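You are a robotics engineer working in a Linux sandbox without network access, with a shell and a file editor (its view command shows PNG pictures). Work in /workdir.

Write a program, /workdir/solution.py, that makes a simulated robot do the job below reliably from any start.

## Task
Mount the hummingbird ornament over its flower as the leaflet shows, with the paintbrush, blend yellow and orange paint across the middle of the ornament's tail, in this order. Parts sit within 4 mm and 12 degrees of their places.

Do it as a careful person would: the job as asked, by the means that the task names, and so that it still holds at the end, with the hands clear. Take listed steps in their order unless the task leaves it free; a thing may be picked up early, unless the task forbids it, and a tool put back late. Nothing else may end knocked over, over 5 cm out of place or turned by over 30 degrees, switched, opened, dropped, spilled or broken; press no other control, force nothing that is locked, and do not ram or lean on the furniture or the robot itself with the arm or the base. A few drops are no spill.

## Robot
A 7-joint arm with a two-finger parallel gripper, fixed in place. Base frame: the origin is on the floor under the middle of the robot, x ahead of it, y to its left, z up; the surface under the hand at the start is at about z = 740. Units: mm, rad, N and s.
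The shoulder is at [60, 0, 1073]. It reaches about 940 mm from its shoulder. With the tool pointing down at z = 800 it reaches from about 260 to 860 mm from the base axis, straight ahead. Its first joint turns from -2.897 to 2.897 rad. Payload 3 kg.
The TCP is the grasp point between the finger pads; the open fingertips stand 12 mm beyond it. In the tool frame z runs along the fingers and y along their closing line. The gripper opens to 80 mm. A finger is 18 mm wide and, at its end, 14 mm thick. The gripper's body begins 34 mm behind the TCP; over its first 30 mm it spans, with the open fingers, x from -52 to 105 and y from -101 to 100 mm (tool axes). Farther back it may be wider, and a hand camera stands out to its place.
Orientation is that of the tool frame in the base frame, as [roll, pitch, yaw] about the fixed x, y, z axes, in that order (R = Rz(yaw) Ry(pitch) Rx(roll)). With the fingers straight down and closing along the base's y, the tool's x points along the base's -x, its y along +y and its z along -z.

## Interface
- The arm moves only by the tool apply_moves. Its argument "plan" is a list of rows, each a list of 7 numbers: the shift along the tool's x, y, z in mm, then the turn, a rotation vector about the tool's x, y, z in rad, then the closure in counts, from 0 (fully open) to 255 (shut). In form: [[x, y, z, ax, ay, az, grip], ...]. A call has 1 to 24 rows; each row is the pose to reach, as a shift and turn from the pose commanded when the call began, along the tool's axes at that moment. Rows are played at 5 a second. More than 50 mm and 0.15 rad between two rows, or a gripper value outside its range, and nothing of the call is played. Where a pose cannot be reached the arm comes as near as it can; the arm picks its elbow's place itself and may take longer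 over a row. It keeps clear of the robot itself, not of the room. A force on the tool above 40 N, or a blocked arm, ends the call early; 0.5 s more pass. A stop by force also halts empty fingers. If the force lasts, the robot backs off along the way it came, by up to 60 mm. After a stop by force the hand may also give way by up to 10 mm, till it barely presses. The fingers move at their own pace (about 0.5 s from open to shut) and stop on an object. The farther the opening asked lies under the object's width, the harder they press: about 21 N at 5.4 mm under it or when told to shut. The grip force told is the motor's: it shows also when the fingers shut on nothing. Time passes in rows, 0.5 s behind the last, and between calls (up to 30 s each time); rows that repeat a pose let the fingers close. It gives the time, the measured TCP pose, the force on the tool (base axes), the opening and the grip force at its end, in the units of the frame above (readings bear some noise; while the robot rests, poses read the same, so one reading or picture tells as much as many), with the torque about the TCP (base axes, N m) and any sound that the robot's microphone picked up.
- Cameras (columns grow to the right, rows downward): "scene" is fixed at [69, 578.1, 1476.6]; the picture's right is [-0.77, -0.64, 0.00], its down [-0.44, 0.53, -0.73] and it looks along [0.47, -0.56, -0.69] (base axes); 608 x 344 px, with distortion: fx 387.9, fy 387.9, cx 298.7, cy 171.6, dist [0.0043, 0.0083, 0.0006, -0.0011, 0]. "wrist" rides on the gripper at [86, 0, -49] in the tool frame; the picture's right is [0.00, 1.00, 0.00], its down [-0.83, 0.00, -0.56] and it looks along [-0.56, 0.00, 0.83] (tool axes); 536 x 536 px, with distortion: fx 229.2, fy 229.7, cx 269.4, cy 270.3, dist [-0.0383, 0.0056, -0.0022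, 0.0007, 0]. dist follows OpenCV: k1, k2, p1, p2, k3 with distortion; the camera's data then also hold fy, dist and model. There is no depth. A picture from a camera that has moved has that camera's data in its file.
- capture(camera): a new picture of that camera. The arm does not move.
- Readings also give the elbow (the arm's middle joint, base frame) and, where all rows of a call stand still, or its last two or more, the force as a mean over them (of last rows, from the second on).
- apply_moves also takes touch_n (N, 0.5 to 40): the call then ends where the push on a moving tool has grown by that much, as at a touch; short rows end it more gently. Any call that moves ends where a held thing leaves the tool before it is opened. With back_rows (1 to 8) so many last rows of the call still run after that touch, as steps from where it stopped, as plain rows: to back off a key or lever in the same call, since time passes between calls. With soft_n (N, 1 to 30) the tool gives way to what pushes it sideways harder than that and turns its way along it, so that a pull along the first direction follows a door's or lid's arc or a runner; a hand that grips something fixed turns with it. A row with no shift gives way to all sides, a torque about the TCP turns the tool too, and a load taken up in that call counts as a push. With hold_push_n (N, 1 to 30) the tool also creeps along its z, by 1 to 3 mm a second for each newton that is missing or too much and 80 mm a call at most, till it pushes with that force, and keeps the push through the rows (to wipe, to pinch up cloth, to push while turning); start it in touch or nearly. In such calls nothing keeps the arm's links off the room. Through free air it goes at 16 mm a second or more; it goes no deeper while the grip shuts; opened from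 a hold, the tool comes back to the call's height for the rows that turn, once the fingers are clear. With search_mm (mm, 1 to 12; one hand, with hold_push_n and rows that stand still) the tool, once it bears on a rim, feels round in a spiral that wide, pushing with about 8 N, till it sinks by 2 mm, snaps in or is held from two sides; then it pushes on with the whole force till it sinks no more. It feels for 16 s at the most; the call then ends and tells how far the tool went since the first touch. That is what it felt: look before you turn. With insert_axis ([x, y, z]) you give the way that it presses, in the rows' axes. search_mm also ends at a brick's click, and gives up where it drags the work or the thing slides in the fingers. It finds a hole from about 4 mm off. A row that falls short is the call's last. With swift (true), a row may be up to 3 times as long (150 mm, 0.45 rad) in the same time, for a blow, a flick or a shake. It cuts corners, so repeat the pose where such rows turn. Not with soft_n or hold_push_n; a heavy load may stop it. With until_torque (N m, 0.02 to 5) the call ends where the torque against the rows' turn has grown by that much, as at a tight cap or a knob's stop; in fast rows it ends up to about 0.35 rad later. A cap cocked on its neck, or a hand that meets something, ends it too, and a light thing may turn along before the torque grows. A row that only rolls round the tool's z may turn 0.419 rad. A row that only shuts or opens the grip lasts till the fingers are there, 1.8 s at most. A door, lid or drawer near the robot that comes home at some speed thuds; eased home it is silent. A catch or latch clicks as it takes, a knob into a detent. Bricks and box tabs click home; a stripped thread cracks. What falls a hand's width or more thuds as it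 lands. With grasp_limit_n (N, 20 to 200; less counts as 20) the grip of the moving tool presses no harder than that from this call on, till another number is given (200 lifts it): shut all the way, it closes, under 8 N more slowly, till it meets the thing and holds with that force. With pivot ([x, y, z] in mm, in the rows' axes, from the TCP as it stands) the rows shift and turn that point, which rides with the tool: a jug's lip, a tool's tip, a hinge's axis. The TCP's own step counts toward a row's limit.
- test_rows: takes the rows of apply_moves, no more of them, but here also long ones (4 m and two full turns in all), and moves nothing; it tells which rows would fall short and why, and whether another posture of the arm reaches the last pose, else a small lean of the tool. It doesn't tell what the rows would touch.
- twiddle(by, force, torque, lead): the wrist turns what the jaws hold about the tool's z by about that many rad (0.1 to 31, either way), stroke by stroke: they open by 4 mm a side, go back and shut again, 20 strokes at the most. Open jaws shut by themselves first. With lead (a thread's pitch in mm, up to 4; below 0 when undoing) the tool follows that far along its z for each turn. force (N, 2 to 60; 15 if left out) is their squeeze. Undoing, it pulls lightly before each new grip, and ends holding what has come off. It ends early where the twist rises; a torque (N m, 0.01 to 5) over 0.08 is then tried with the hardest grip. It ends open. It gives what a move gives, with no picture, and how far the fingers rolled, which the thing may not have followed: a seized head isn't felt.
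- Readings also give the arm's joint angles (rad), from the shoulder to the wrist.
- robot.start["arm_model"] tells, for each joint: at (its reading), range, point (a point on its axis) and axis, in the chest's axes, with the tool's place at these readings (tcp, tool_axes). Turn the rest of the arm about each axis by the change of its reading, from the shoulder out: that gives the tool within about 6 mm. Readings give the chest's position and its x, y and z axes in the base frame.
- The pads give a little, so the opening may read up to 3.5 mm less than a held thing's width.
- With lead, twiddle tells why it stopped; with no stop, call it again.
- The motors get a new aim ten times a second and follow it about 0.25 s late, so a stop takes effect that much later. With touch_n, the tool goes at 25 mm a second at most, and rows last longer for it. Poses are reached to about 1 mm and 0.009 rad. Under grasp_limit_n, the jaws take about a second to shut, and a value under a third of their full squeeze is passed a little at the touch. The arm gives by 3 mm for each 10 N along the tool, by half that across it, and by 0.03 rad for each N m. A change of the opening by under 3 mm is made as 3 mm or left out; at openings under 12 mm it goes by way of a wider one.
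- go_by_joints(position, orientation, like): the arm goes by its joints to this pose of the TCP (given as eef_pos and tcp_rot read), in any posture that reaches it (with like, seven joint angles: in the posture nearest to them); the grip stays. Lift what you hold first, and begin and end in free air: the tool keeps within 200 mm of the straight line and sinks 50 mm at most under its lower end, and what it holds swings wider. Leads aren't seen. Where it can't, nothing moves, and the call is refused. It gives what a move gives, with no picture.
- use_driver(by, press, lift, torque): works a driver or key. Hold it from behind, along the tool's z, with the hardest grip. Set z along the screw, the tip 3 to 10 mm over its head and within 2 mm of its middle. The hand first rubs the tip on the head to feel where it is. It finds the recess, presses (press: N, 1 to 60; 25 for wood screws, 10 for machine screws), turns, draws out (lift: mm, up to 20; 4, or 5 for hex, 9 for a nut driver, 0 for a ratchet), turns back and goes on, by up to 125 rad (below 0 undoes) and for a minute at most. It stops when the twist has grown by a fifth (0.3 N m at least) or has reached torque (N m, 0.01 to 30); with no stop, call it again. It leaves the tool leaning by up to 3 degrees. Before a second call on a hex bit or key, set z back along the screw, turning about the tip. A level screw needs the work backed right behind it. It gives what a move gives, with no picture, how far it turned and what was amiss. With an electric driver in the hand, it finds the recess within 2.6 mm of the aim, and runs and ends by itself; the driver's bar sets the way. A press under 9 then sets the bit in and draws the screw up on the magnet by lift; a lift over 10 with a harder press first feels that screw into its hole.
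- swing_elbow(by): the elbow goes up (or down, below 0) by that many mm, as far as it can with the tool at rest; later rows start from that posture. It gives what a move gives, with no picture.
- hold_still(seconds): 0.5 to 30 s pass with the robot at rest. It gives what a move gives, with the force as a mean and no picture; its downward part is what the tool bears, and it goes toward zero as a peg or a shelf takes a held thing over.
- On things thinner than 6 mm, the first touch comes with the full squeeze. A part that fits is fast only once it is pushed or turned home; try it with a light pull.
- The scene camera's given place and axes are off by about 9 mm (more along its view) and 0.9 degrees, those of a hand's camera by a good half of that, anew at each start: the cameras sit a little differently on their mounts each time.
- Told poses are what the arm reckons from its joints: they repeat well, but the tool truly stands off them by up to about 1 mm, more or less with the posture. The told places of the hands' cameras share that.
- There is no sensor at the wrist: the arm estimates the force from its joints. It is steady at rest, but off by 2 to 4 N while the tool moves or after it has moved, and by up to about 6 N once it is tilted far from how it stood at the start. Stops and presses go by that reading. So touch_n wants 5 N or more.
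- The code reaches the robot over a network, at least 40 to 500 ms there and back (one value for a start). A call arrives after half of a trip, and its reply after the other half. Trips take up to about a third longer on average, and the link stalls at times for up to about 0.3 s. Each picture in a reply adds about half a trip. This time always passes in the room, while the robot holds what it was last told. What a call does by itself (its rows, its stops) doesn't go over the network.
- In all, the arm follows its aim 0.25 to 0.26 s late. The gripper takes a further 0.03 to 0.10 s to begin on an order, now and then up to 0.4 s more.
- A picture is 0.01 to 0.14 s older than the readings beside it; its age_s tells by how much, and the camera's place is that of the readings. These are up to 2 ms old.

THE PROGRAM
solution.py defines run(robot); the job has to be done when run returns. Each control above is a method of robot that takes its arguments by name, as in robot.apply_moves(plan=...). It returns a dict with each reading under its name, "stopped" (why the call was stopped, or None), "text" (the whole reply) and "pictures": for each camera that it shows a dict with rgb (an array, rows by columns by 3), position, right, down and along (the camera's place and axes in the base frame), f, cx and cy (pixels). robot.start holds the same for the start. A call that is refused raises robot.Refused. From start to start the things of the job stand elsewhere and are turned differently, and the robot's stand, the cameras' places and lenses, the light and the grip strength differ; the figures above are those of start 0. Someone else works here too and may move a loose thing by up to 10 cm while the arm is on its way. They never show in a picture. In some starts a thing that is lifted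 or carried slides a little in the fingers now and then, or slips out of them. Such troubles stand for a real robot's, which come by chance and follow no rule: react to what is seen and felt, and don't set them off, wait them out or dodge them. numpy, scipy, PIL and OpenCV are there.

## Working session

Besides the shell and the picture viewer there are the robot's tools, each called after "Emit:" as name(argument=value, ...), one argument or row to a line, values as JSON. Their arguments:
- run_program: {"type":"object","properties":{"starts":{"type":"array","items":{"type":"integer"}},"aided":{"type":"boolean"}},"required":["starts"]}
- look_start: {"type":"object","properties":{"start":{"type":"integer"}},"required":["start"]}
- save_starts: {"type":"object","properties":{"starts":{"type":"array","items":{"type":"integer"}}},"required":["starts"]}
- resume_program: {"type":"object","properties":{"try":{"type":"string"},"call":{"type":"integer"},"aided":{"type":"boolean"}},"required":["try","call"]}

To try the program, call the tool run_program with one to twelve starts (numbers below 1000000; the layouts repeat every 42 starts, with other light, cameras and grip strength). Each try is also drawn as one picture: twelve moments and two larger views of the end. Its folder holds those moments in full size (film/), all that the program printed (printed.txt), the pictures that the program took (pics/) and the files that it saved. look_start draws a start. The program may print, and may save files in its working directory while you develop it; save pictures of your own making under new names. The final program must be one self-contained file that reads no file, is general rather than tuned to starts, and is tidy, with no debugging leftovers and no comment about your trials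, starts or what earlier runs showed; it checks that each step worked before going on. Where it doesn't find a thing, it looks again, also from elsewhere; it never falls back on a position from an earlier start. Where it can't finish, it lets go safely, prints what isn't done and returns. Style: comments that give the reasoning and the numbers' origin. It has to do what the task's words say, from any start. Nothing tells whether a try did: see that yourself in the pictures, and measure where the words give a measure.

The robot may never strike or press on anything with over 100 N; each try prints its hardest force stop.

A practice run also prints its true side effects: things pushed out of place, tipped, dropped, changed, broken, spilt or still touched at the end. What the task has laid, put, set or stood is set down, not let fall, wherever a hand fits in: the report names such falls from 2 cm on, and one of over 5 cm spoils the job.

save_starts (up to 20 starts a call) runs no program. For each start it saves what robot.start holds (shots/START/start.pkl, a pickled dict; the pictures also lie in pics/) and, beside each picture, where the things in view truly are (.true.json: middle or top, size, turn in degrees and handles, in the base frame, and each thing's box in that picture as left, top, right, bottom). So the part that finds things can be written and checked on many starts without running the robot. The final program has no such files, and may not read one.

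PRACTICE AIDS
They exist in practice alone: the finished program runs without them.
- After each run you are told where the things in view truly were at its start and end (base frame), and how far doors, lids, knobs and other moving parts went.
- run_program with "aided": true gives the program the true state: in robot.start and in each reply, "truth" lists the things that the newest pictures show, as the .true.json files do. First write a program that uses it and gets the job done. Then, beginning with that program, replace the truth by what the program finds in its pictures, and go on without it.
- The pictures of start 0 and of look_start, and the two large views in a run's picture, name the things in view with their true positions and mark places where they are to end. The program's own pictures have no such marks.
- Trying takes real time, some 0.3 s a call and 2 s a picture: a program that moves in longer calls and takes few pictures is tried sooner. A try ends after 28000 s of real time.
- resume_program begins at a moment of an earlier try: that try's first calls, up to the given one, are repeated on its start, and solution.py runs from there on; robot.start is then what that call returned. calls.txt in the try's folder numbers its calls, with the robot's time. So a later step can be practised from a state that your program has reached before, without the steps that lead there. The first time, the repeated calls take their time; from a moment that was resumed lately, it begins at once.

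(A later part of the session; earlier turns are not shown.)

```bash
cd /workdir && grep -n "PAINT" runs/027_start95/trace.txt | head; awk '/PAINT/{f=1} f' runs/027_start95/trace.txt | cut -c1-190 | head -120
```

```text
149:PAINT yellow # 283
185:PAINT yellow # 371
192:PAINT yellow # 385
231:PAINT orange # 467
236:PAINT orange # 475
245:PAINT orange # 493
257:PAINT orange # 514
268:PAINT orange # 533
280:PAINT orange # 554
292:PAINT orange # 575
PAINT yellow # 283
    sight bird p101 0.87 [-0.37, 0.28, -1.13] [0.1, -2.0, -1.1] truth d[2.5, 1.5, -0.4] yaw-109.0 tilt0 z[816.0, 882.0]
    sight flower p102 0.89 [-0.49, 0.81, -0.15] [1.0, -0.3, 0.3] truth d[2.2, 1.2, -0.2] yaw-109.0 tilt2 z[799.0, 831.0]
    sight upper leaf p103 0.95 [-0.49, -0.27, -1.53] [0.4, -0.6, 0.4] truth d[3.0, 0.1, -0.3] yaw161.0 tilt6 z[768.0, 788.0]
    sight lower leaf p104 0.89 [0.39, 0.06, 1.54] [0.6, -0.3, -0.2] truth d[1.0, 1.3, 1.7] yaw-107.0 tilt0 z[760.0, 773.0]
    sight bird p106 0.74 [-0.31, -0.64, 0.01] [1.0, -1.3, 0.0] truth d[1.1, 1.4, 0.6] yaw-109.0 tilt0 z[816.0, 882.0]
found dish p109 [540.0, 641.0, 744.0] tilt 0 truth d[2.3, 2.4, -0.5] yaw107.0 tilt0 z[740.0, 749.0]
found brush p111 [548.0, 620.0, 752.0] tilt 2 truth d[1.2, 1.7, -0.7] yaw-2.0 tilt3 z[746.0, 759.0]
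  take brush #302 at [8.4, 0.0, 8.9] z [0.17, 0.0, -0.98] y [0.0, -1.0, 0.0]
    #308 1 {'grasp_limit_n': 25.0} -> z762.5 gap9.0 F[-2.0, 1.6, -0.8] 
  hover #310 brush dir in face [-0.85, 0.07, -0.53] strain 0.0 aside [-15.0, -3.0, 18.0]
    grip p114 q0.82 [-0.1, 0.1] -0.2 truth d[1.2, 1.4, 0.0] yaw-80.0 tilt33 z[755.0, 861.0] 
    grip p115 q0.81 [-0.5, -0.0] 2.8 truth d[1.2, 1.8, 0.4] yaw-80.0 tilt30 z[760.0, 857.0] 
  hover #317 brush dir in face [-0.75, 0.01, -0.67] strain 0.0 aside [14.0, -5.0, 18.0]
    grip p116 q0.83 [-1.2, -1.0] -1.6 truth d[1.0, 0.8, 0.9] yaw70.0 tilt26 z[865.0, 951.0] 
    tints p116 [0.0, 0.0, 0.0, 0.0, 0.0, 0.0, 0.0] nan 0
    grip p117 q0.95 [-0.9, 0.8] 6.0 truth d[0.8, 0.4, -0.9] yaw70.0 tilt20 z[872.0, 941.0] 
    tints p117 [0.3, 0.1, 0.4, -0.0, 0.1, -0.0, 0.0] nan 0
  COAT yellow 0 thin 7
  hover #330 brush dir in face [-0.84, -0.08, -0.53] strain 0.0 aside [-14.0, -5.0, 18.0]
    grip p118 q0.71 [-1.7, -0.1] -0.1 truth d[0.8, 1.8, 0.6] yaw-70.0 tilt32 z[758.0, 860.0] 
    grip p119 q0.65 [-0.3, -0.0] 2.2 truth d[1.0, 1.9, 0.6] yaw-70.0 tilt30 z[758.0, 856.0] 
  hover #337 brush dir in face [-0.75, 0.01, -0.67] strain 0.0 aside [14.0, -5.0, 18.0]
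    grip p120 q0.87 [-0.0, -0.2] -0.4 truth d[0.1, 0.1, -0.3] yaw70.0 tilt25 z[866.0, 952.0] 
    tints p120 [0.3, 0.1, 0.3, -0.1, 0.1, -0.1, -0.0] nan 0
    grip p121 q0.90 [-0.9, -0.2] 5.8 truth d[0.9, 0.0, -0.2] yaw70.0 tilt19 z[873.0, 942.0] 
    tints p121 [0.5, 0.3, 0.6, 0.6, 0.2, 0.6, 0.0] nan 0
  COAT yellow 1 thin 6
  hover #355 brush dir in face [-0.84, -0.08, -0.53] strain 0.0 aside [-14.0, -5.0, 18.0]
    grip p122 q0.61 [-0.8, 0.0] 0.3 truth d[0.8, 1.4, 0.8] yaw-70.0 tilt32 z[757.0, 860.0] 
    grip p123 q0.57 [-0.4, -0.2] 1.1 truth d[1.7, 2.3, 0.6] yaw-70.0 tilt31 z[758.0, 858.0] 
  hover #362 brush dir in face [-0.75, 0.01, -0.67] strain 0.5 aside [14.0, -5.0, 18.0]
    grip p124 q0.85 [-0.1, 0.2] -0.0 truth d[0.0, -0.5, -0.7] yaw70.0 tilt25 z[866.0, 949.0] 
    tints p124 [0.6, 0.5, 0.6, 0.6, 0.2, 0.6, -0.0] nan 0
    #369 24 {'touch_n': 10} -> z900.7 gap8.8 F[0.1, 1.6, -2.7]  OUT OF REACH
Could not paint the tail yellow: the brush met something.
PAINT yellow # 371
  hover #373 brush dir in face [-0.84, -0.08, -0.53] strain 0.0 aside [-14.0, -5.0, 18.0]
    grip p125 q0.54 [-3.1, -0.0] 5.6 truth d[0.5, 2.6, 1.0] yaw-70.0 tilt26 z[765.0, 851.0] 
    grip p126 q0.54 [-0.6, -0.4] 2.4 truth d[1.4, 1.9, 0.7] yaw-71.0 tilt29 z[759.0, 854.0] 
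  PUT DOWN brush #378 [125.0, 450.0, 748.0] [0.0, 0.0, 0.0]
    grip p127 q0.69 [-0.9, 0.1] -0.0 truth d[0.2, 0.4, -0.2] yaw-1.0 tilt1 z[772.0, 784.0] 
Could not paint the tail yellow: the brush cannot get there as it is held.
PAINT yellow # 385
    PLINTH True [-1.61, -0.73, 0.0] [0.0, 0.0, 0.1]
    sight bird p128 0.85 [-0.26, -0.47, -0.51] [0.5, -0.8, -0.9] truth d[0.0, 1.7, 0.0] yaw-109.0 tilt0 z[816.0, 882.0]
    sight flower p129 0.93 [0.39, -0.65, -0.35] [2.8, -0.3, -0.0] truth d[1.7, 1.2, -0.4] yaw-109.0 tilt3 z[799.0, 831.0]
    sight upper leaf p130 0.86 [-0.21, 0.23, -1.52] [-0.2, 0.5, -0.4] truth d[3.3, 1.3, -0.6] yaw161.0 tilt7 z[768.0, 788.0]
    sight lower leaf p131 0.93 [0.07, -0.05, -0.22] [0.8, 0.4, -0.3] truth d[1.6, 3.0, -0.3] yaw-109.0 tilt0 z[760.0, 773.0]
    sight bird p133 0.70 [0.21, 0.23, -0.35] [0.8, -1.3, -0.7] truth d[0.3, 1.1, 0.3] yaw-109.0 tilt0 z[816.0, 882.0]
found dish p135 [536.0, 646.0, 744.0] tilt 0 truth d[1.9, 0.7, -0.5] yaw107.0 tilt0 z[740.0, 749.0]
    WATCH moved brush 6
found brush p137 [126.0, 446.0, 745.0] tilt 1 truth d[0.7, 1.3, -0.0] yaw-2.0 tilt45 z[735.0, 754.0]
  take brush #402 at [6.2, 0.0, 10.3] z [0.34, 0.0, -0.94] y [0.0, -1.0, 0.0]
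    #408 1 {'grasp_limit_n': 25.0} -> z755.7 gap8.8 F[-2.7, 2.3, -0.7] 
  hover #411 brush dir in face [-0.77, -0.02, -0.64] strain 0.0 aside [14.0, 5.0, 18.0]
    grip p140 q0.92 [-4.2, 1.7] -0.0 truth d[1.4, 1.8, -0.2] yaw-70.0 tilt58 z[754.0, 883.0] 
    grip p141 q0.89 [-0.9, -0.6] 4.4 truth d[0.6, 1.6, -0.0] yaw-70.0 tilt55 z[759.0, 877.0] 
  hover #418 brush dir in face [-0.75, -0.0, -0.67] strain 0.0 aside [14.0, -5.0, 18.0]
    grip p142 q0.96 [0.1, -0.2] -0.3 truth d[1.1, 0.5, -1.4] yaw70.0 tilt51 z[863.0, 955.0] 
    tints p142 [1.1, 1.2, 1.4, 0.6, 0.6, 0.6, 0.2] nan 0
    grip p143 q0.94 [-0.3, -0.5] 1.8 truth d[1.1, 0.3, -0.7] yaw70.0 tilt50 z[866.0, 951.0] 
    tints p143 [1.1, 1.3, -9.0, 1.0, -0.5, 1.4, -0.2] nan 11
  COAT yellow 0 thin 2
  hover #425 brush dir in face [-0.77, -0.02, -0.64] strain 0.0 aside [14.0, 5.0, 18.0]
    grip p144 q0.89 [-1.2, 0.1] 0.5 truth d[1.0, 2.3, 0.4] yaw-70.0 tilt57 z[754.0, 881.0] 
    grip p145 q0.85 [-0.9, -0.5] 4.0 truth d[1.1, 2.1, 0.1] yaw-70.0 tilt55 z[759.0, 877.0] 
  hover #432 brush dir in face [-0.75, -0.0, -0.67] strain 0.0 aside [14.0, -5.0, 18.0]
    grip p146 q0.94 [-0.8, -0.3] -0.1 truth d[0.2, 0.3, -1.0] yaw70.0 tilt50 z[864.0, 954.0] 
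    tints p146 [1.2, 1.3, -9.0, 1.2, -0.1, -9.0, -0.1] nan 11
    grip p147 q0.81 [-2.4, -0.7] 9.4 truth d[0.7, -0.1, -0.7] yaw70.0 tilt47 z[876.0, 940.0] 
    tints p147 [1.2, 1.3, -9.0, 0.8, -0.2, -9.0, -0.0] nan 21
  COAT yellow 1 thin 2
  hover #444 brush dir in face [-0.85, -0.03, -0.53] strain 0.0 aside [-14.0, -5.0, 18.0]
    grip p148 q0.61 [-1.4, -0.1] 0.7 truth d[1.2, 1.6, 0.2] yaw-70.0 tilt53 z[757.0, 864.0] 
    grip p149 q0.53 [-0.9, -0.6] 4.1 truth d[1.0, 2.0, 0.1] yaw-70.0 tilt51 z[759.0, 857.0] 
  hover #451 brush dir in face [-0.75, -0.0, -0.67] strain 0.3 aside [14.0, -5.0, 18.0]
    grip p150 q0.79 [-0.2, -0.4] 0.0 truth d[1.0, 1.0, -0.3] yaw70.0 tilt50 z[863.0, 954.0] 
    tints p150 [-9.0, 1.3, -9.0, -4.1, -0.2, -9.0, 0.1] nan 26
    grip p151 q0.55 [-0.7, -2.1] 9.4 truth d[1.1, 2.6, -0.8] yaw70.0 tilt47 z[875.0, 938.0] 
    tints p151 [1.1, -9.0, -3.8, -9.0, -0.2, -9.0, 0.2] nan 26
  COAT yellow 2 thin 2
PAINT orange # 467
  hover #469 brush dir in face [-0.84, -0.34, -0.42] strain 0.0 aside [11.0, 10.0, 18.0]
  PUT DOWN brush #471 [125.0, 450.0, 748.0] [0.0, 0.0, 0.0]
    #474 14 {} -> z803.0 gap0.0 F[-1.8, 1.9, -1.3] stopped in row 12: the held thing left the tool; the commanded pose is
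Could not paint the tail orange: the arm was stopped on its way.
PAINT orange # 475
    sight bird p153 0.41 [-0.22, -0.37, 2.84] [0.2, 1.8, -1.5] truth d[1.5, 5.1, 2.9] yaw-111.0 tilt3 z[813.0, 885.0]
    sight bird p154 0.59 [3.26, -0.05, -0.46] [1.6, 1.1, -0.2] truth d[0.2, 1.7, -0.2] yaw-111.0 tilt3 z[813.0, 885.0]
    sight bird p155 0.74 [3.12, -0.08, 0.23] [0.6, 2.3, -2.2] truth d[0.2, 0.7, 0.3] yaw-111.0 tilt3 z[813.0, 885.0]
    sight flower p156 0.93 [-0.67, -0.36, 0.74] [3.9, 0.7, -0.2] truth d[2.1, 1.2, 0.6] yaw-109.0 tilt3 z[799.0, 831.0]
    sight upper leaf p157 0.69 [-0.77, -0.73, -1.09] [0.6, 2.1, 0.5] truth d[3.8, 1.0, -0.8] yaw161.0 tilt8 z[767.0, 788.0]
    sight lower leaf p158 0.96 [-0.21, 0.05, -0.22] [1.0, 0.1, -0.2] truth d[0.9, 3.4, -0.2] yaw-109.0 tilt0 z[760.0, 773.0]
    sight bird p160 0.37 [-0.26, 0.71, -0.55] [0.5, 0.0, 0.2] truth d[2.1, 5.7, -0.1] yaw-111.0 tilt3 z[813.0, 885.0]
Could not paint the tail orange: the bird could not be measured.
PAINT orange # 493
    sight bird p161 0.36 [0.55, -0.11, 1.67] [2.3, -1.4, 1.3] truth d[1.2, 6.5, 2.3] yaw-111.0 tilt3 z[813.0, 885.0]
    sight bird p162 0.56 [1.83, -1.8, -2.71] [1.4, 1.6, -0.5] truth d[-1.3, 3.4, -2.5] yaw-111.0 tilt3 z[813.0, 885.0]
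    sight bird p163 0.36 [0.65, -1.45, 0.16] [1.7, -1.3, 0.8] truth d[-0.1, 6.3, 0.8] yaw-111.0 tilt3 z[813.0, 885.0]
    sight bird p164 0.43 [1.84, -0.63, -0.89] [-0.3, 1.4, -1.4] truth d[1.3, 3.1, -0.7] yaw-111.0 tilt3 z[813.0, 885.0]
    PLINTH True [1.09, -1.25, 0.0] [0.0, 0.0, 0.1]
    sight bird p165 0.63 [3.04, 0.85, 0.14] [0.7, 2.2, -1.9] truth d[0.0, 0.7, 0.2] yaw-111.0 tilt3 z[813.0, 885.0]
    sight flower p166 0.92 [0.29, -0.36, -0.85] [3.8, 0.5, 0.1] truth d[0.7, 0.8, -0.9] yaw-109.0 tilt3 z[799.0, 831.0]
    sight upper leaf p167 0.89 [-0.14, -0.82, -0.28] [0.1, 2.1, -2.0] truth d[2.9, 2.5, 0.0] yaw161.0 tilt8 z[767.0, 788.0]
    sight lower leaf p168 0.96 [-0.57, 0.02, -0.45] [0.4, -0.5, 0.0] truth d[1.1, 2.5, -0.2] yaw-109.0 tilt0 z[760.0, 773.0]
    sight bird p170 0.36 [-0.42, 0.19, -0.09] [0.3, 0.7, -0.2] truth d[1.6, 4.3, 0.2] yaw-111.0 tilt3 z[813.0, 885.0]
Could not paint the tail orange: the bird could not be measured.
PAINT orange # 514
    PLINTH True [-1.52, 0.49, 0.0] [0.0, 0.0, 0.1]
    sight bird p171 0.37 [-0.62, 0.33, -0.65] [1.0, 0.4, -0.5] truth d[2.3, 6.1, -0.3] yaw-111.0 tilt3 z[813.0, 885.0]
    sight bird p172 0.56 [1.88, -1.15, -2.32] [1.7, 1.5, 0.0] truth d[-1.0, 3.9, -2.1] yaw-111.0 tilt3 z[813.0, 885.0]
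    sight bird p173 0.42 [2.0, -0.38, -0.41] [1.0, 1.2, 0.4] truth d[0.9, 3.3, -0.2] yaw-111.0 tilt3 z[813.0, 885.0]
    sight bird p174 0.69 [2.98, -1.03, 0.11] [-0.5, 2.3, -1.5] truth d[0.5, 0.6, 0.1] yaw-111.0 tilt3 z[813.0, 885.0]
    sight flower p175 0.94 [-0.34, -0.41, 0.19] [3.9, 1.1, -0.0] truth d[2.2, 1.5, 0.1] yaw-109.0 tilt3 z[799.0, 831.0]
    sight upper leaf p176 0.75 [-0.76, -0.6, -1.07] [0.2, 2.0, 0.7] truth d[3.8, 0.8, -0.7] yaw161.0 tilt8 z[767.0, 788.0]
    sight lower leaf p177 0.96 [-0.33, -0.19, -1.32] [2.8, -0.9, -1.2] truth d[0.1, 3.8, -1.0] yaw-109.0 tilt0 z[760.0, 773.0]
    sight bird p179 0.34 [-0.02, 0.59, -0.48] [0.3, -0.4, 0.1] truth d[2.0, 5.6, -0.0] yaw-111.0 tilt3 z[813.0, 885.0]
Could not paint the tail orange: the bird could not be measured.
PAINT orange # 533
```

```bash
cd /workdir && cat dev/v3.py dev/m1.py; ls runs/027_start95; cat src/50_colour.py | head -90
```

```text
exec(open('/workdir/dev/ld.py').read())
# v3 run idx,idx,... [radius scale cols]: logged pictures with the overlay of what the program believed just after each
def load2(run):
    L=pickle.load(open('runs/'+run+'/log.pkl','rb')); V=[]
    for k,l in enumerate(L):
        n=L[min(k+1,len(L)-1)]; m=Mount(L[-1]['told']); m.error=L[-1]['error']; m.calibrated=True; m.table_colour=V[0].mount.table_colour if V else L[-1].get('colour')
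        v=View(l['pic'],m,l['last']['finger_gap']); v.tag=l['tag']; v.truth=l.get('truth'); v.last=l['last']; v.l=l; v.n=n
        if not V: chroma(v)
        V.append(v)
    return V
if __name__=='__main__':
    V=load2(sys.argv[1]); ims=[]; r=int(sys.argv[3]) if len(sys.argv)>3 else 200; s=float(sys.argv[4]) if len(sys.argv)>4 else 1.2
    for k in sys.argv[2].split(','):
        raw=k.endswith('r'); k=int(k.rstrip('r')); v=V[k]
        n=v.n if v.n['held']==v.l['held'] else v.l
        items=[(SHAPES[a],T) for a,T in n['poses'].items() if a!='leaflet' and apply(inverse(v.camera),T[:3,3])[2]>30]
        if n['held']: items=[(SHAPES[n['held']],v.tool@n['grip'])]+items
        ims.append(draw(v,[] if raw else items,c=(268,int(sys.argv[6]) if len(sys.argv)>6 else 300),r=r,s=s,txt=f'{k} {v.tag}'))
    mont(ims,'dev/a.png',int(sys.argv[5]) if len(sys.argv)>5 else 3,1)
import sys,pickle,cv2,numpy as np
ims=[]
for spec in sys.argv[2:]:
    run,ks=spec.split(':'); L=pickle.load(open(f'/workdir/runs/{run}/log.pkl','rb'))
    for k in ks.split(','):
        im=cv2.resize(np.ascontiguousarray(L[int(k)]['pic']['rgb'][::-1,::-1,::-1]),(300,300),interpolation=cv2.INTER_AREA); cv2.putText(im,f'{run[9:]}:{k}',(3,14),0,0.5,(0,0,255)); ims.append(im)
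c=int(sys.argv[1])
while len(ims)%c: ims.append(0*ims[0])
cv2.imwrite('/workdir/dev/a.png',np.vstack([np.hstack(ims[i:i+c]) for i in range(0,len(ims),c)]))
calls.txt
film
film.png
log.pkl
pics
printed.txt
solution.py
trace.txt


# ---------------------------------------------------------------------------------------------
# Colours. A colour is (log red/green, log blue/green) less the same for the blue table top in
# that picture, which takes out exposure and colour cast. The class limits were read off
# pictures of the things.
# ---------------------------------------------------------------------------------------------

def chroma(view):
    """Per pixel: redness, blueness and log brightness, each relative to the table's."""
    if "chroma" not in view.maps:
        red, green, blue = np.moveaxis(np.log(np.maximum(view.image, 0) + 6), 2, 0)
        colour = np.dstack([red - green, blue - green, green])
        if view.mount.table_colour is None:
            # The first picture is aimed at the table, which is the bluest large thing in it.
            middle = colour[100:320, 130:400]
            blueness = middle[..., 1] - middle[..., 0]
            view.mount.table_colour = np.median(middle[blueness > np.percentile(blueness, 85) - 0.2], axis=0)
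        reference = view.mount.table_colour
        table = (np.linalg.norm((colour - reference)[..., :2], axis=2) < 0.08) & (view.unhidden() > 0)
        if table.sum() > 5000:
            reference = np.median(colour[table], axis=0)
        view.maps["chroma"] = (colour - reference).astype(np.float32)
    return np.moveaxis(view.maps["chroma"], 2, 0)


def above(value, limit, softness=0.06):
    return np.clip((value - limit) / (2 * softness) + 0.5, 0, 1)


def near(a, b, centre, radius):
    return above(radius, np.hypot(a - centre[0], b - centre[1]), 0.3 * radius)


COLOURS = {
    "table": lambda a, b, v: near(a, 0.7 * b, (-0.01, 0), 0.09),
    "slate": lambda a, b, v: near(a, b, (0.14, -0.06), 0.07),
    "dish": lambda a, b, v: near(a, b, (0.16, -0.17), 0.085),
    "paper": lambda a, b, v: near(a, b, (0.21, -0.16), 0.08) * above(v, -0.3, 0.3),
    "pine": lambda a, b, v: near(a, b, (0.36, -0.44), 0.13),
    "oak": lambda a, b, v: near(a, b, (0.54, -0.55), 0.13),
    "green": lambda a, b, v: above(-b, 0.42, 0.15) * above(0.05, a),
    "red": lambda a, b, v: above(a, 0.65, 0.2) * above(b, -0.55, 0.1),
    "blue": lambda a, b, v: above(b, 0.18, 0.08) * above(0.05, a),
    "yellow": lambda a, b, v: above(-b, 0.9, 0.15) * above(a, 0.2) * above(0.62, a),
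    "orange": lambda a, b, v: above(-b, 0.7, 0.1) * above(a, 0.66),
    "warm": lambda a, b, v: above(a, 0.27) * above(-b, 0.27),
    "dark": lambda a, b, v: above(-v, 0.7, 0.25) * above(a, 0.12),
    "shade": lambda a, b, v: above(-v, 0.6, 0.15),
    "black": lambda a, b, v: above(-v, 0.9, 0.3),
    "thing": lambda a, b, v: above(np.hypot(a, 0.8 * b), 0.15, 0.06),
}


def colour_map(view, name):
    """How well each pixel fits a colour class, from 0 to 1."""
    if name not in view.maps:
        view.maps[name] = COLOURS[name](*chroma(view)).astype(np.float32)
    return view.maps[name]


class Evidence:
    """What some views show of the colour classes, less what known things account for."""

    def __init__(self, views, known=()):
        self.views, self.known, self.maps = views, known, {}

    def of(self, view, name):
        if (view, name) not in self.maps:
            taken = np.zeros(view.rgb.shape[:2], np.uint8)
            for shape, T in self.known:
                if shape is DISH and name in PAINTS:
                    taken |= view.silhouette([rings((3, 13)) + (*PAINTS[name], 0)], T)
                # Leaflet and bird show every colour.
                elif name in ("thing", shape.colour) or (name != "table" and shape in (LEAFLET, BIRD)):
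                    taken |= view.silhouette(shape.pieces, T)
            taken = cv2.dilate(taken, np.ones((5, 5), np.uint8))
            self.maps[view, name] = colour_map(view, name) * (1 - np.float32(0.7) * taken)
        return self.maps[view, name]

    def at(self, name, points, views=None):
        """The mean fit to a colour class at these points; near views are sharper and count more."""
        total, weight = 0.0, 1e-3
        for view in self.views if views is None else views:
            pixels = view.project(points)
            share = sample(view.unhidden(), pixels) * (
                400 / np.linalg.norm(points - view.camera[:3, 3], axis=-1)) ** 3
            total, weight = total + share * sample(self.of(view, name), pixels), weight + share
        return total / weight
```

```bash
cd /workdir && python3 dev/v3.py 027_start95 116r,117r,121r,143r,147r,151r 110 2.2 3 250
```

```text
(no output)
```

View /workdir/dev/a.png

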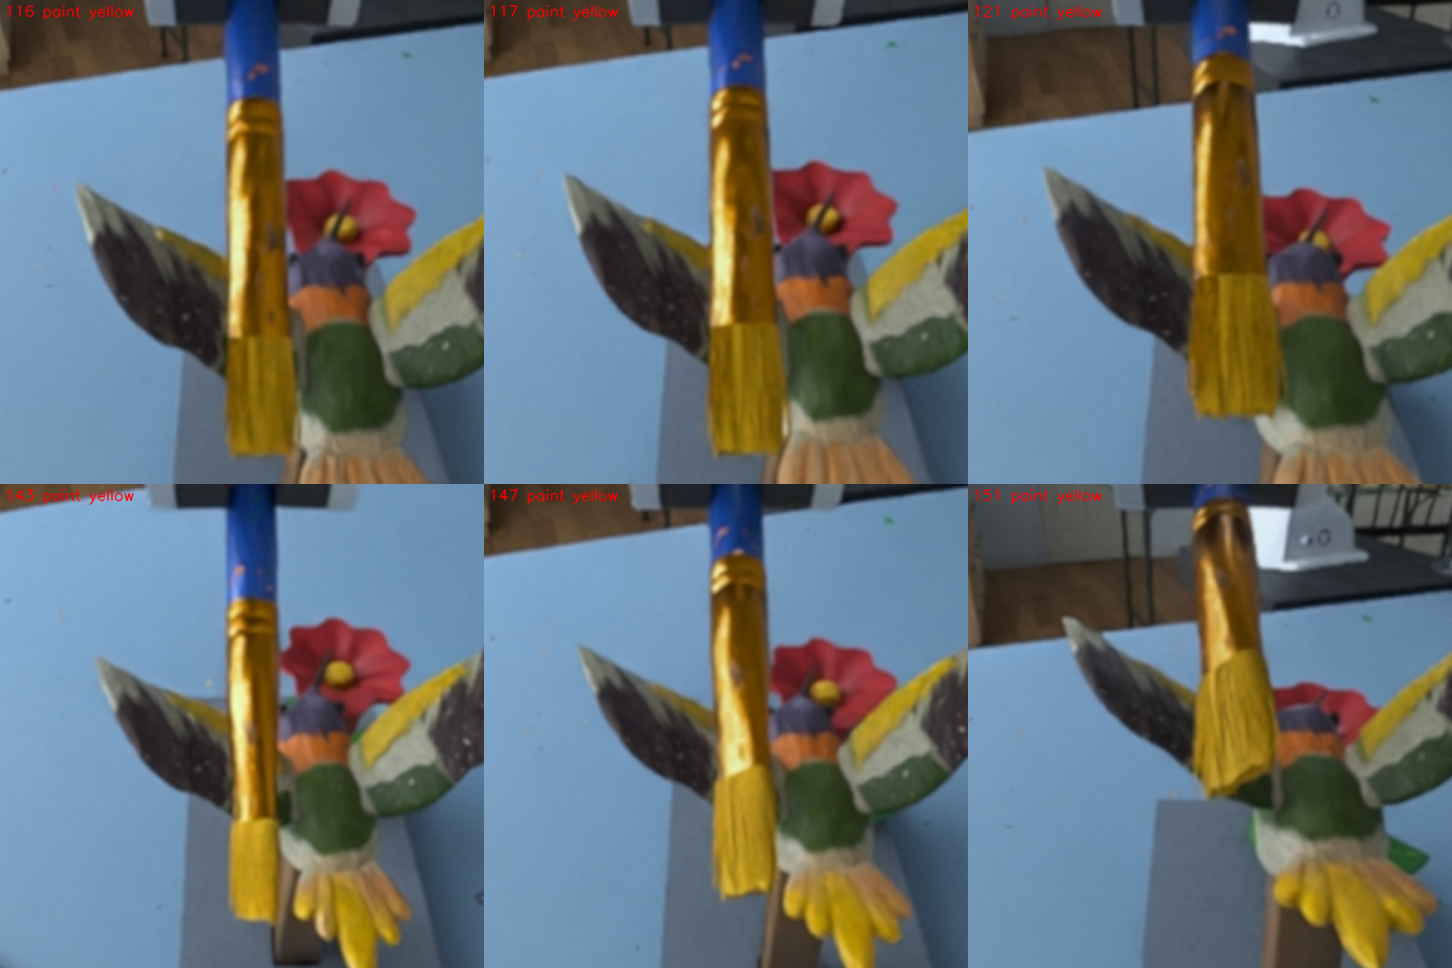

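```bash
cd /workdir && python3 dev/v3.py 027_start95 116r,117r,121r,124r,142r,143r 100 2.2 3 160; sed -n 1,60p runs/027_start95/trace.txt | cut -c1-170
```

```text
  overview p 0
bearings 12 cam [2.74, -0.91, 2.3] [0.1, -0.1, 0.0] missing []
found post p13 [206.0, 692.0, 787.0] tilt 0 truth d[0.7, 2.3, -1.6] yaw0.0 tilt0 z[744.0, 834.0]
  take post #28 at [0.0, 0.0, 68.0] z [0.0, 0.0, -1.0] y [-1.0, 0.0, 0.0]
    #34 1 {'grasp_limit_n': 25.0} -> z811.2 gap14.0 F[0.7, 1.0, -0.7] 
  insert post #35 [(0.0, 0)]
    grip p16 q0.82 [0.9, 2.3] -2.3 truth d[2.9, 0.2, -3.2] yaw161.0 tilt0 z[805.0, 896.0] 
    grip p17 q0.83 [0.1, 0.1] 0.2 truth d[2.4, 0.9, -4.1] yaw161.0 tilt2 z[780.0, 870.0] 
    grip p18 q0.83 [0.0, -0.0] 0.1 truth d[2.4, 0.8, -3.7] yaw161.0 tilt2 z[776.0, 866.0] 
    try #44 [0.0, 0.0] rim -3.8
    grip p19 q0.76 [8.7, -2.9] -5.8 truth d[-3.0, 2.8, -0.4] yaw161.0 tilt2 z[766.0, 856.0] felt
    grip p20 q0.76 [-0.2, 0.1] 0.3 truth d[-2.6, 2.0, -0.4] yaw161.0 tilt2 z[775.0, 866.0] 
    grip p21 q0.77 [-0.2, 0.0] 0.1 truth d[-2.8, 2.5, 0.1] yaw161.0 tilt7 z[772.0, 863.0] 
    try #50 [0.0, 0.0] IN
Could not mount the post: the post does not go down into its seat.
  insert post #54 [(0.0, 0)]
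    grip p22 q0.77 [-0.3, 0.1] -0.2 truth d[-3.0, 1.8, -0.4] yaw160.0 tilt7 z[805.0, 896.0] 
    grip p23 q0.76 [-0.1, 0.1] 0.3 truth d[-2.4, 2.1, -0.7] yaw160.0 tilt7 z[777.0, 868.0] 
    grip p24 q0.75 [-0.1, 0.1] 0.2 truth d[-2.6, 2.5, -0.4] yaw160.0 tilt7 z[772.0, 863.0] 
    try #62 [0.0, 0.0] rim -5.9
    grip p25 q0.75 [0.1, 0.3] 0.7 truth d[-3.5, 3.1, -0.8] yaw159.0 tilt6 z[760.0, 852.0] 
    grip p26 q0.75 [-0.5, -0.0] -1.0 truth d[-2.6, 2.0, -1.6] yaw159.0 tilt6 z[769.0, 860.0] 
    grip p27 q0.76 [-0.2, 0.1] 0.0 truth d[-2.4, 2.2, -1.7] yaw159.0 tilt6 z[772.0, 863.0] 
    try #69 [0.0, 0.0] rim -5.7
    grip p28 q0.76 [-0.2, 0.1] 0.0 truth d[-1.8, 2.5, -1.3] yaw160.0 tilt7 z[763.0, 854.0] 
    try #72 [0.8, -0.3] rim -1.7
    grip p29 q0.75 [-0.2, 0.1] 0.2 truth d[-1.9, 2.1, -1.4] yaw159.0 tilt6 z[763.0, 854.0] 
    try #75 [-0.7, 0.3] rim -1.9
    grip p30 q0.76 [-0.2, 0.1] 0.1 truth d[-1.6, 1.9, -1.4] yaw159.0 tilt6 z[763.0, 855.0] 
    try #78 [0.3, 0.7] rim -6.2
    grip p31 q0.76 [-0.3, 0.1] 0.0 truth d[-2.0, 2.4, -1.4] yaw159.0 tilt6 z[762.0, 853.0] 
    try #81 [-0.3, -0.8] rim -5.0
    grip p32 q0.77 [-0.2, 0.1] 0.2 truth d[-1.3, 2.0, -1.7] yaw159.0 tilt6 z[764.0, 855.0] 
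    grip p33 q0.79 [-0.2, 0.1] 0.4 truth d[-1.5, 2.7, -1.7] yaw159.0 tilt6 z[773.0, 864.0] 
    try #86 [1.0, 0.5] rim -5.6
    grip p34 q0.76 [-0.3, 0.1] -0.0 truth d[-1.4, 2.4, -2.0] yaw159.0 tilt6 z[761.0, 853.0] 
    try #89 [0.5, -1.0] rim -5.8
    grip p35 q0.77 [-0.3, 0.1] -0.1 truth d[-0.5, 1.9, -1.7] yaw159.0 tilt5 z[762.0, 853.0] 
    try #92 [-0.5, 1.0] rim -2.4
    grip p36 q0.76 [-0.0, 0.1] 1.3 truth d[-0.8, 2.0, -1.7] yaw159.0 tilt5 z[764.0, 855.0] 
    try #95 [-1.0, -0.5] rim -2.2
    grip p37 q0.77 [-0.2, 0.1] 0.5 truth d[-1.0, 1.9, -2.2] yaw159.0 tilt4 z[764.0, 855.0] 
    try #98 [1.5, -0.6] rim -1.7
    grip p38 q0.77 [-0.5, 0.0] -1.1 truth d[-0.5, 1.5, -2.5] yaw159.0 tilt4 z[765.0, 855.0] 
    try #101 [-1.5, 0.6] rim -2.6
    grip p39 q0.78 [-0.1, 0.1] 0.9 truth d[-1.1, 2.2, -2.8] yaw159.0 tilt5 z[764.0, 855.0] 
    try #104 [1.8, 0.2] rim -3.9
    grip p40 q0.78 [-0.4, 0.0] -0.2 truth d[0.2, 1.6, -2.9] yaw158.0 tilt4 z[765.0, 856.0] 
    try #106 [1.2, -1.3] IN
Could not mount the post: the post does not go down into its seat.
  insert post #110 [(0.0, 0)]
    grip p41 q0.80 [-0.3, 0.0] -0.0 truth d[0.4, 1.2, -2.7] yaw159.0 tilt5 z[807.0, 897.0] 
    grip p42 q0.81 [-0.2, 0.1] 0.5 truth d[0.5, 1.6, -2.9] yaw158.0 tilt4 z[779.0, 869.0] 
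    grip p43 q0.81 [-0.3, 0.1] 0.4 truth d[0.0, 1.9, -3.2] yaw158.0 tilt4 z[774.0, 865.0] 
    try #118 [0.0, 0.0] rim -3.0
    grip p44 q0.74 [5.4, -2.0] -3.7 truth d[-2.6, 2.7, -0.2] yaw158.0 tilt4 z[765.0, 856.0] felt
    grip p45 q0.75 [-0.2, 0.1] 0.3 truth d[-2.6, 2.7, -0.7] yaw158.0 tilt4 z[774.0, 864.0] 
    grip p46 q0.75 [-0.2, 0.0] 0.1 truth d[-2.6, 2.7, -0.9] yaw157.0 tilt7 z[772.0, 863.0] 
    try #125 [0.0, 0.0] rim -2.9
    grip p47 q0.78 [-3.4, 1.4] 1.4 truth d[-0.2, 2.0, -2.1] yaw158.0 tilt7 z[763.0, 854.0] 
```

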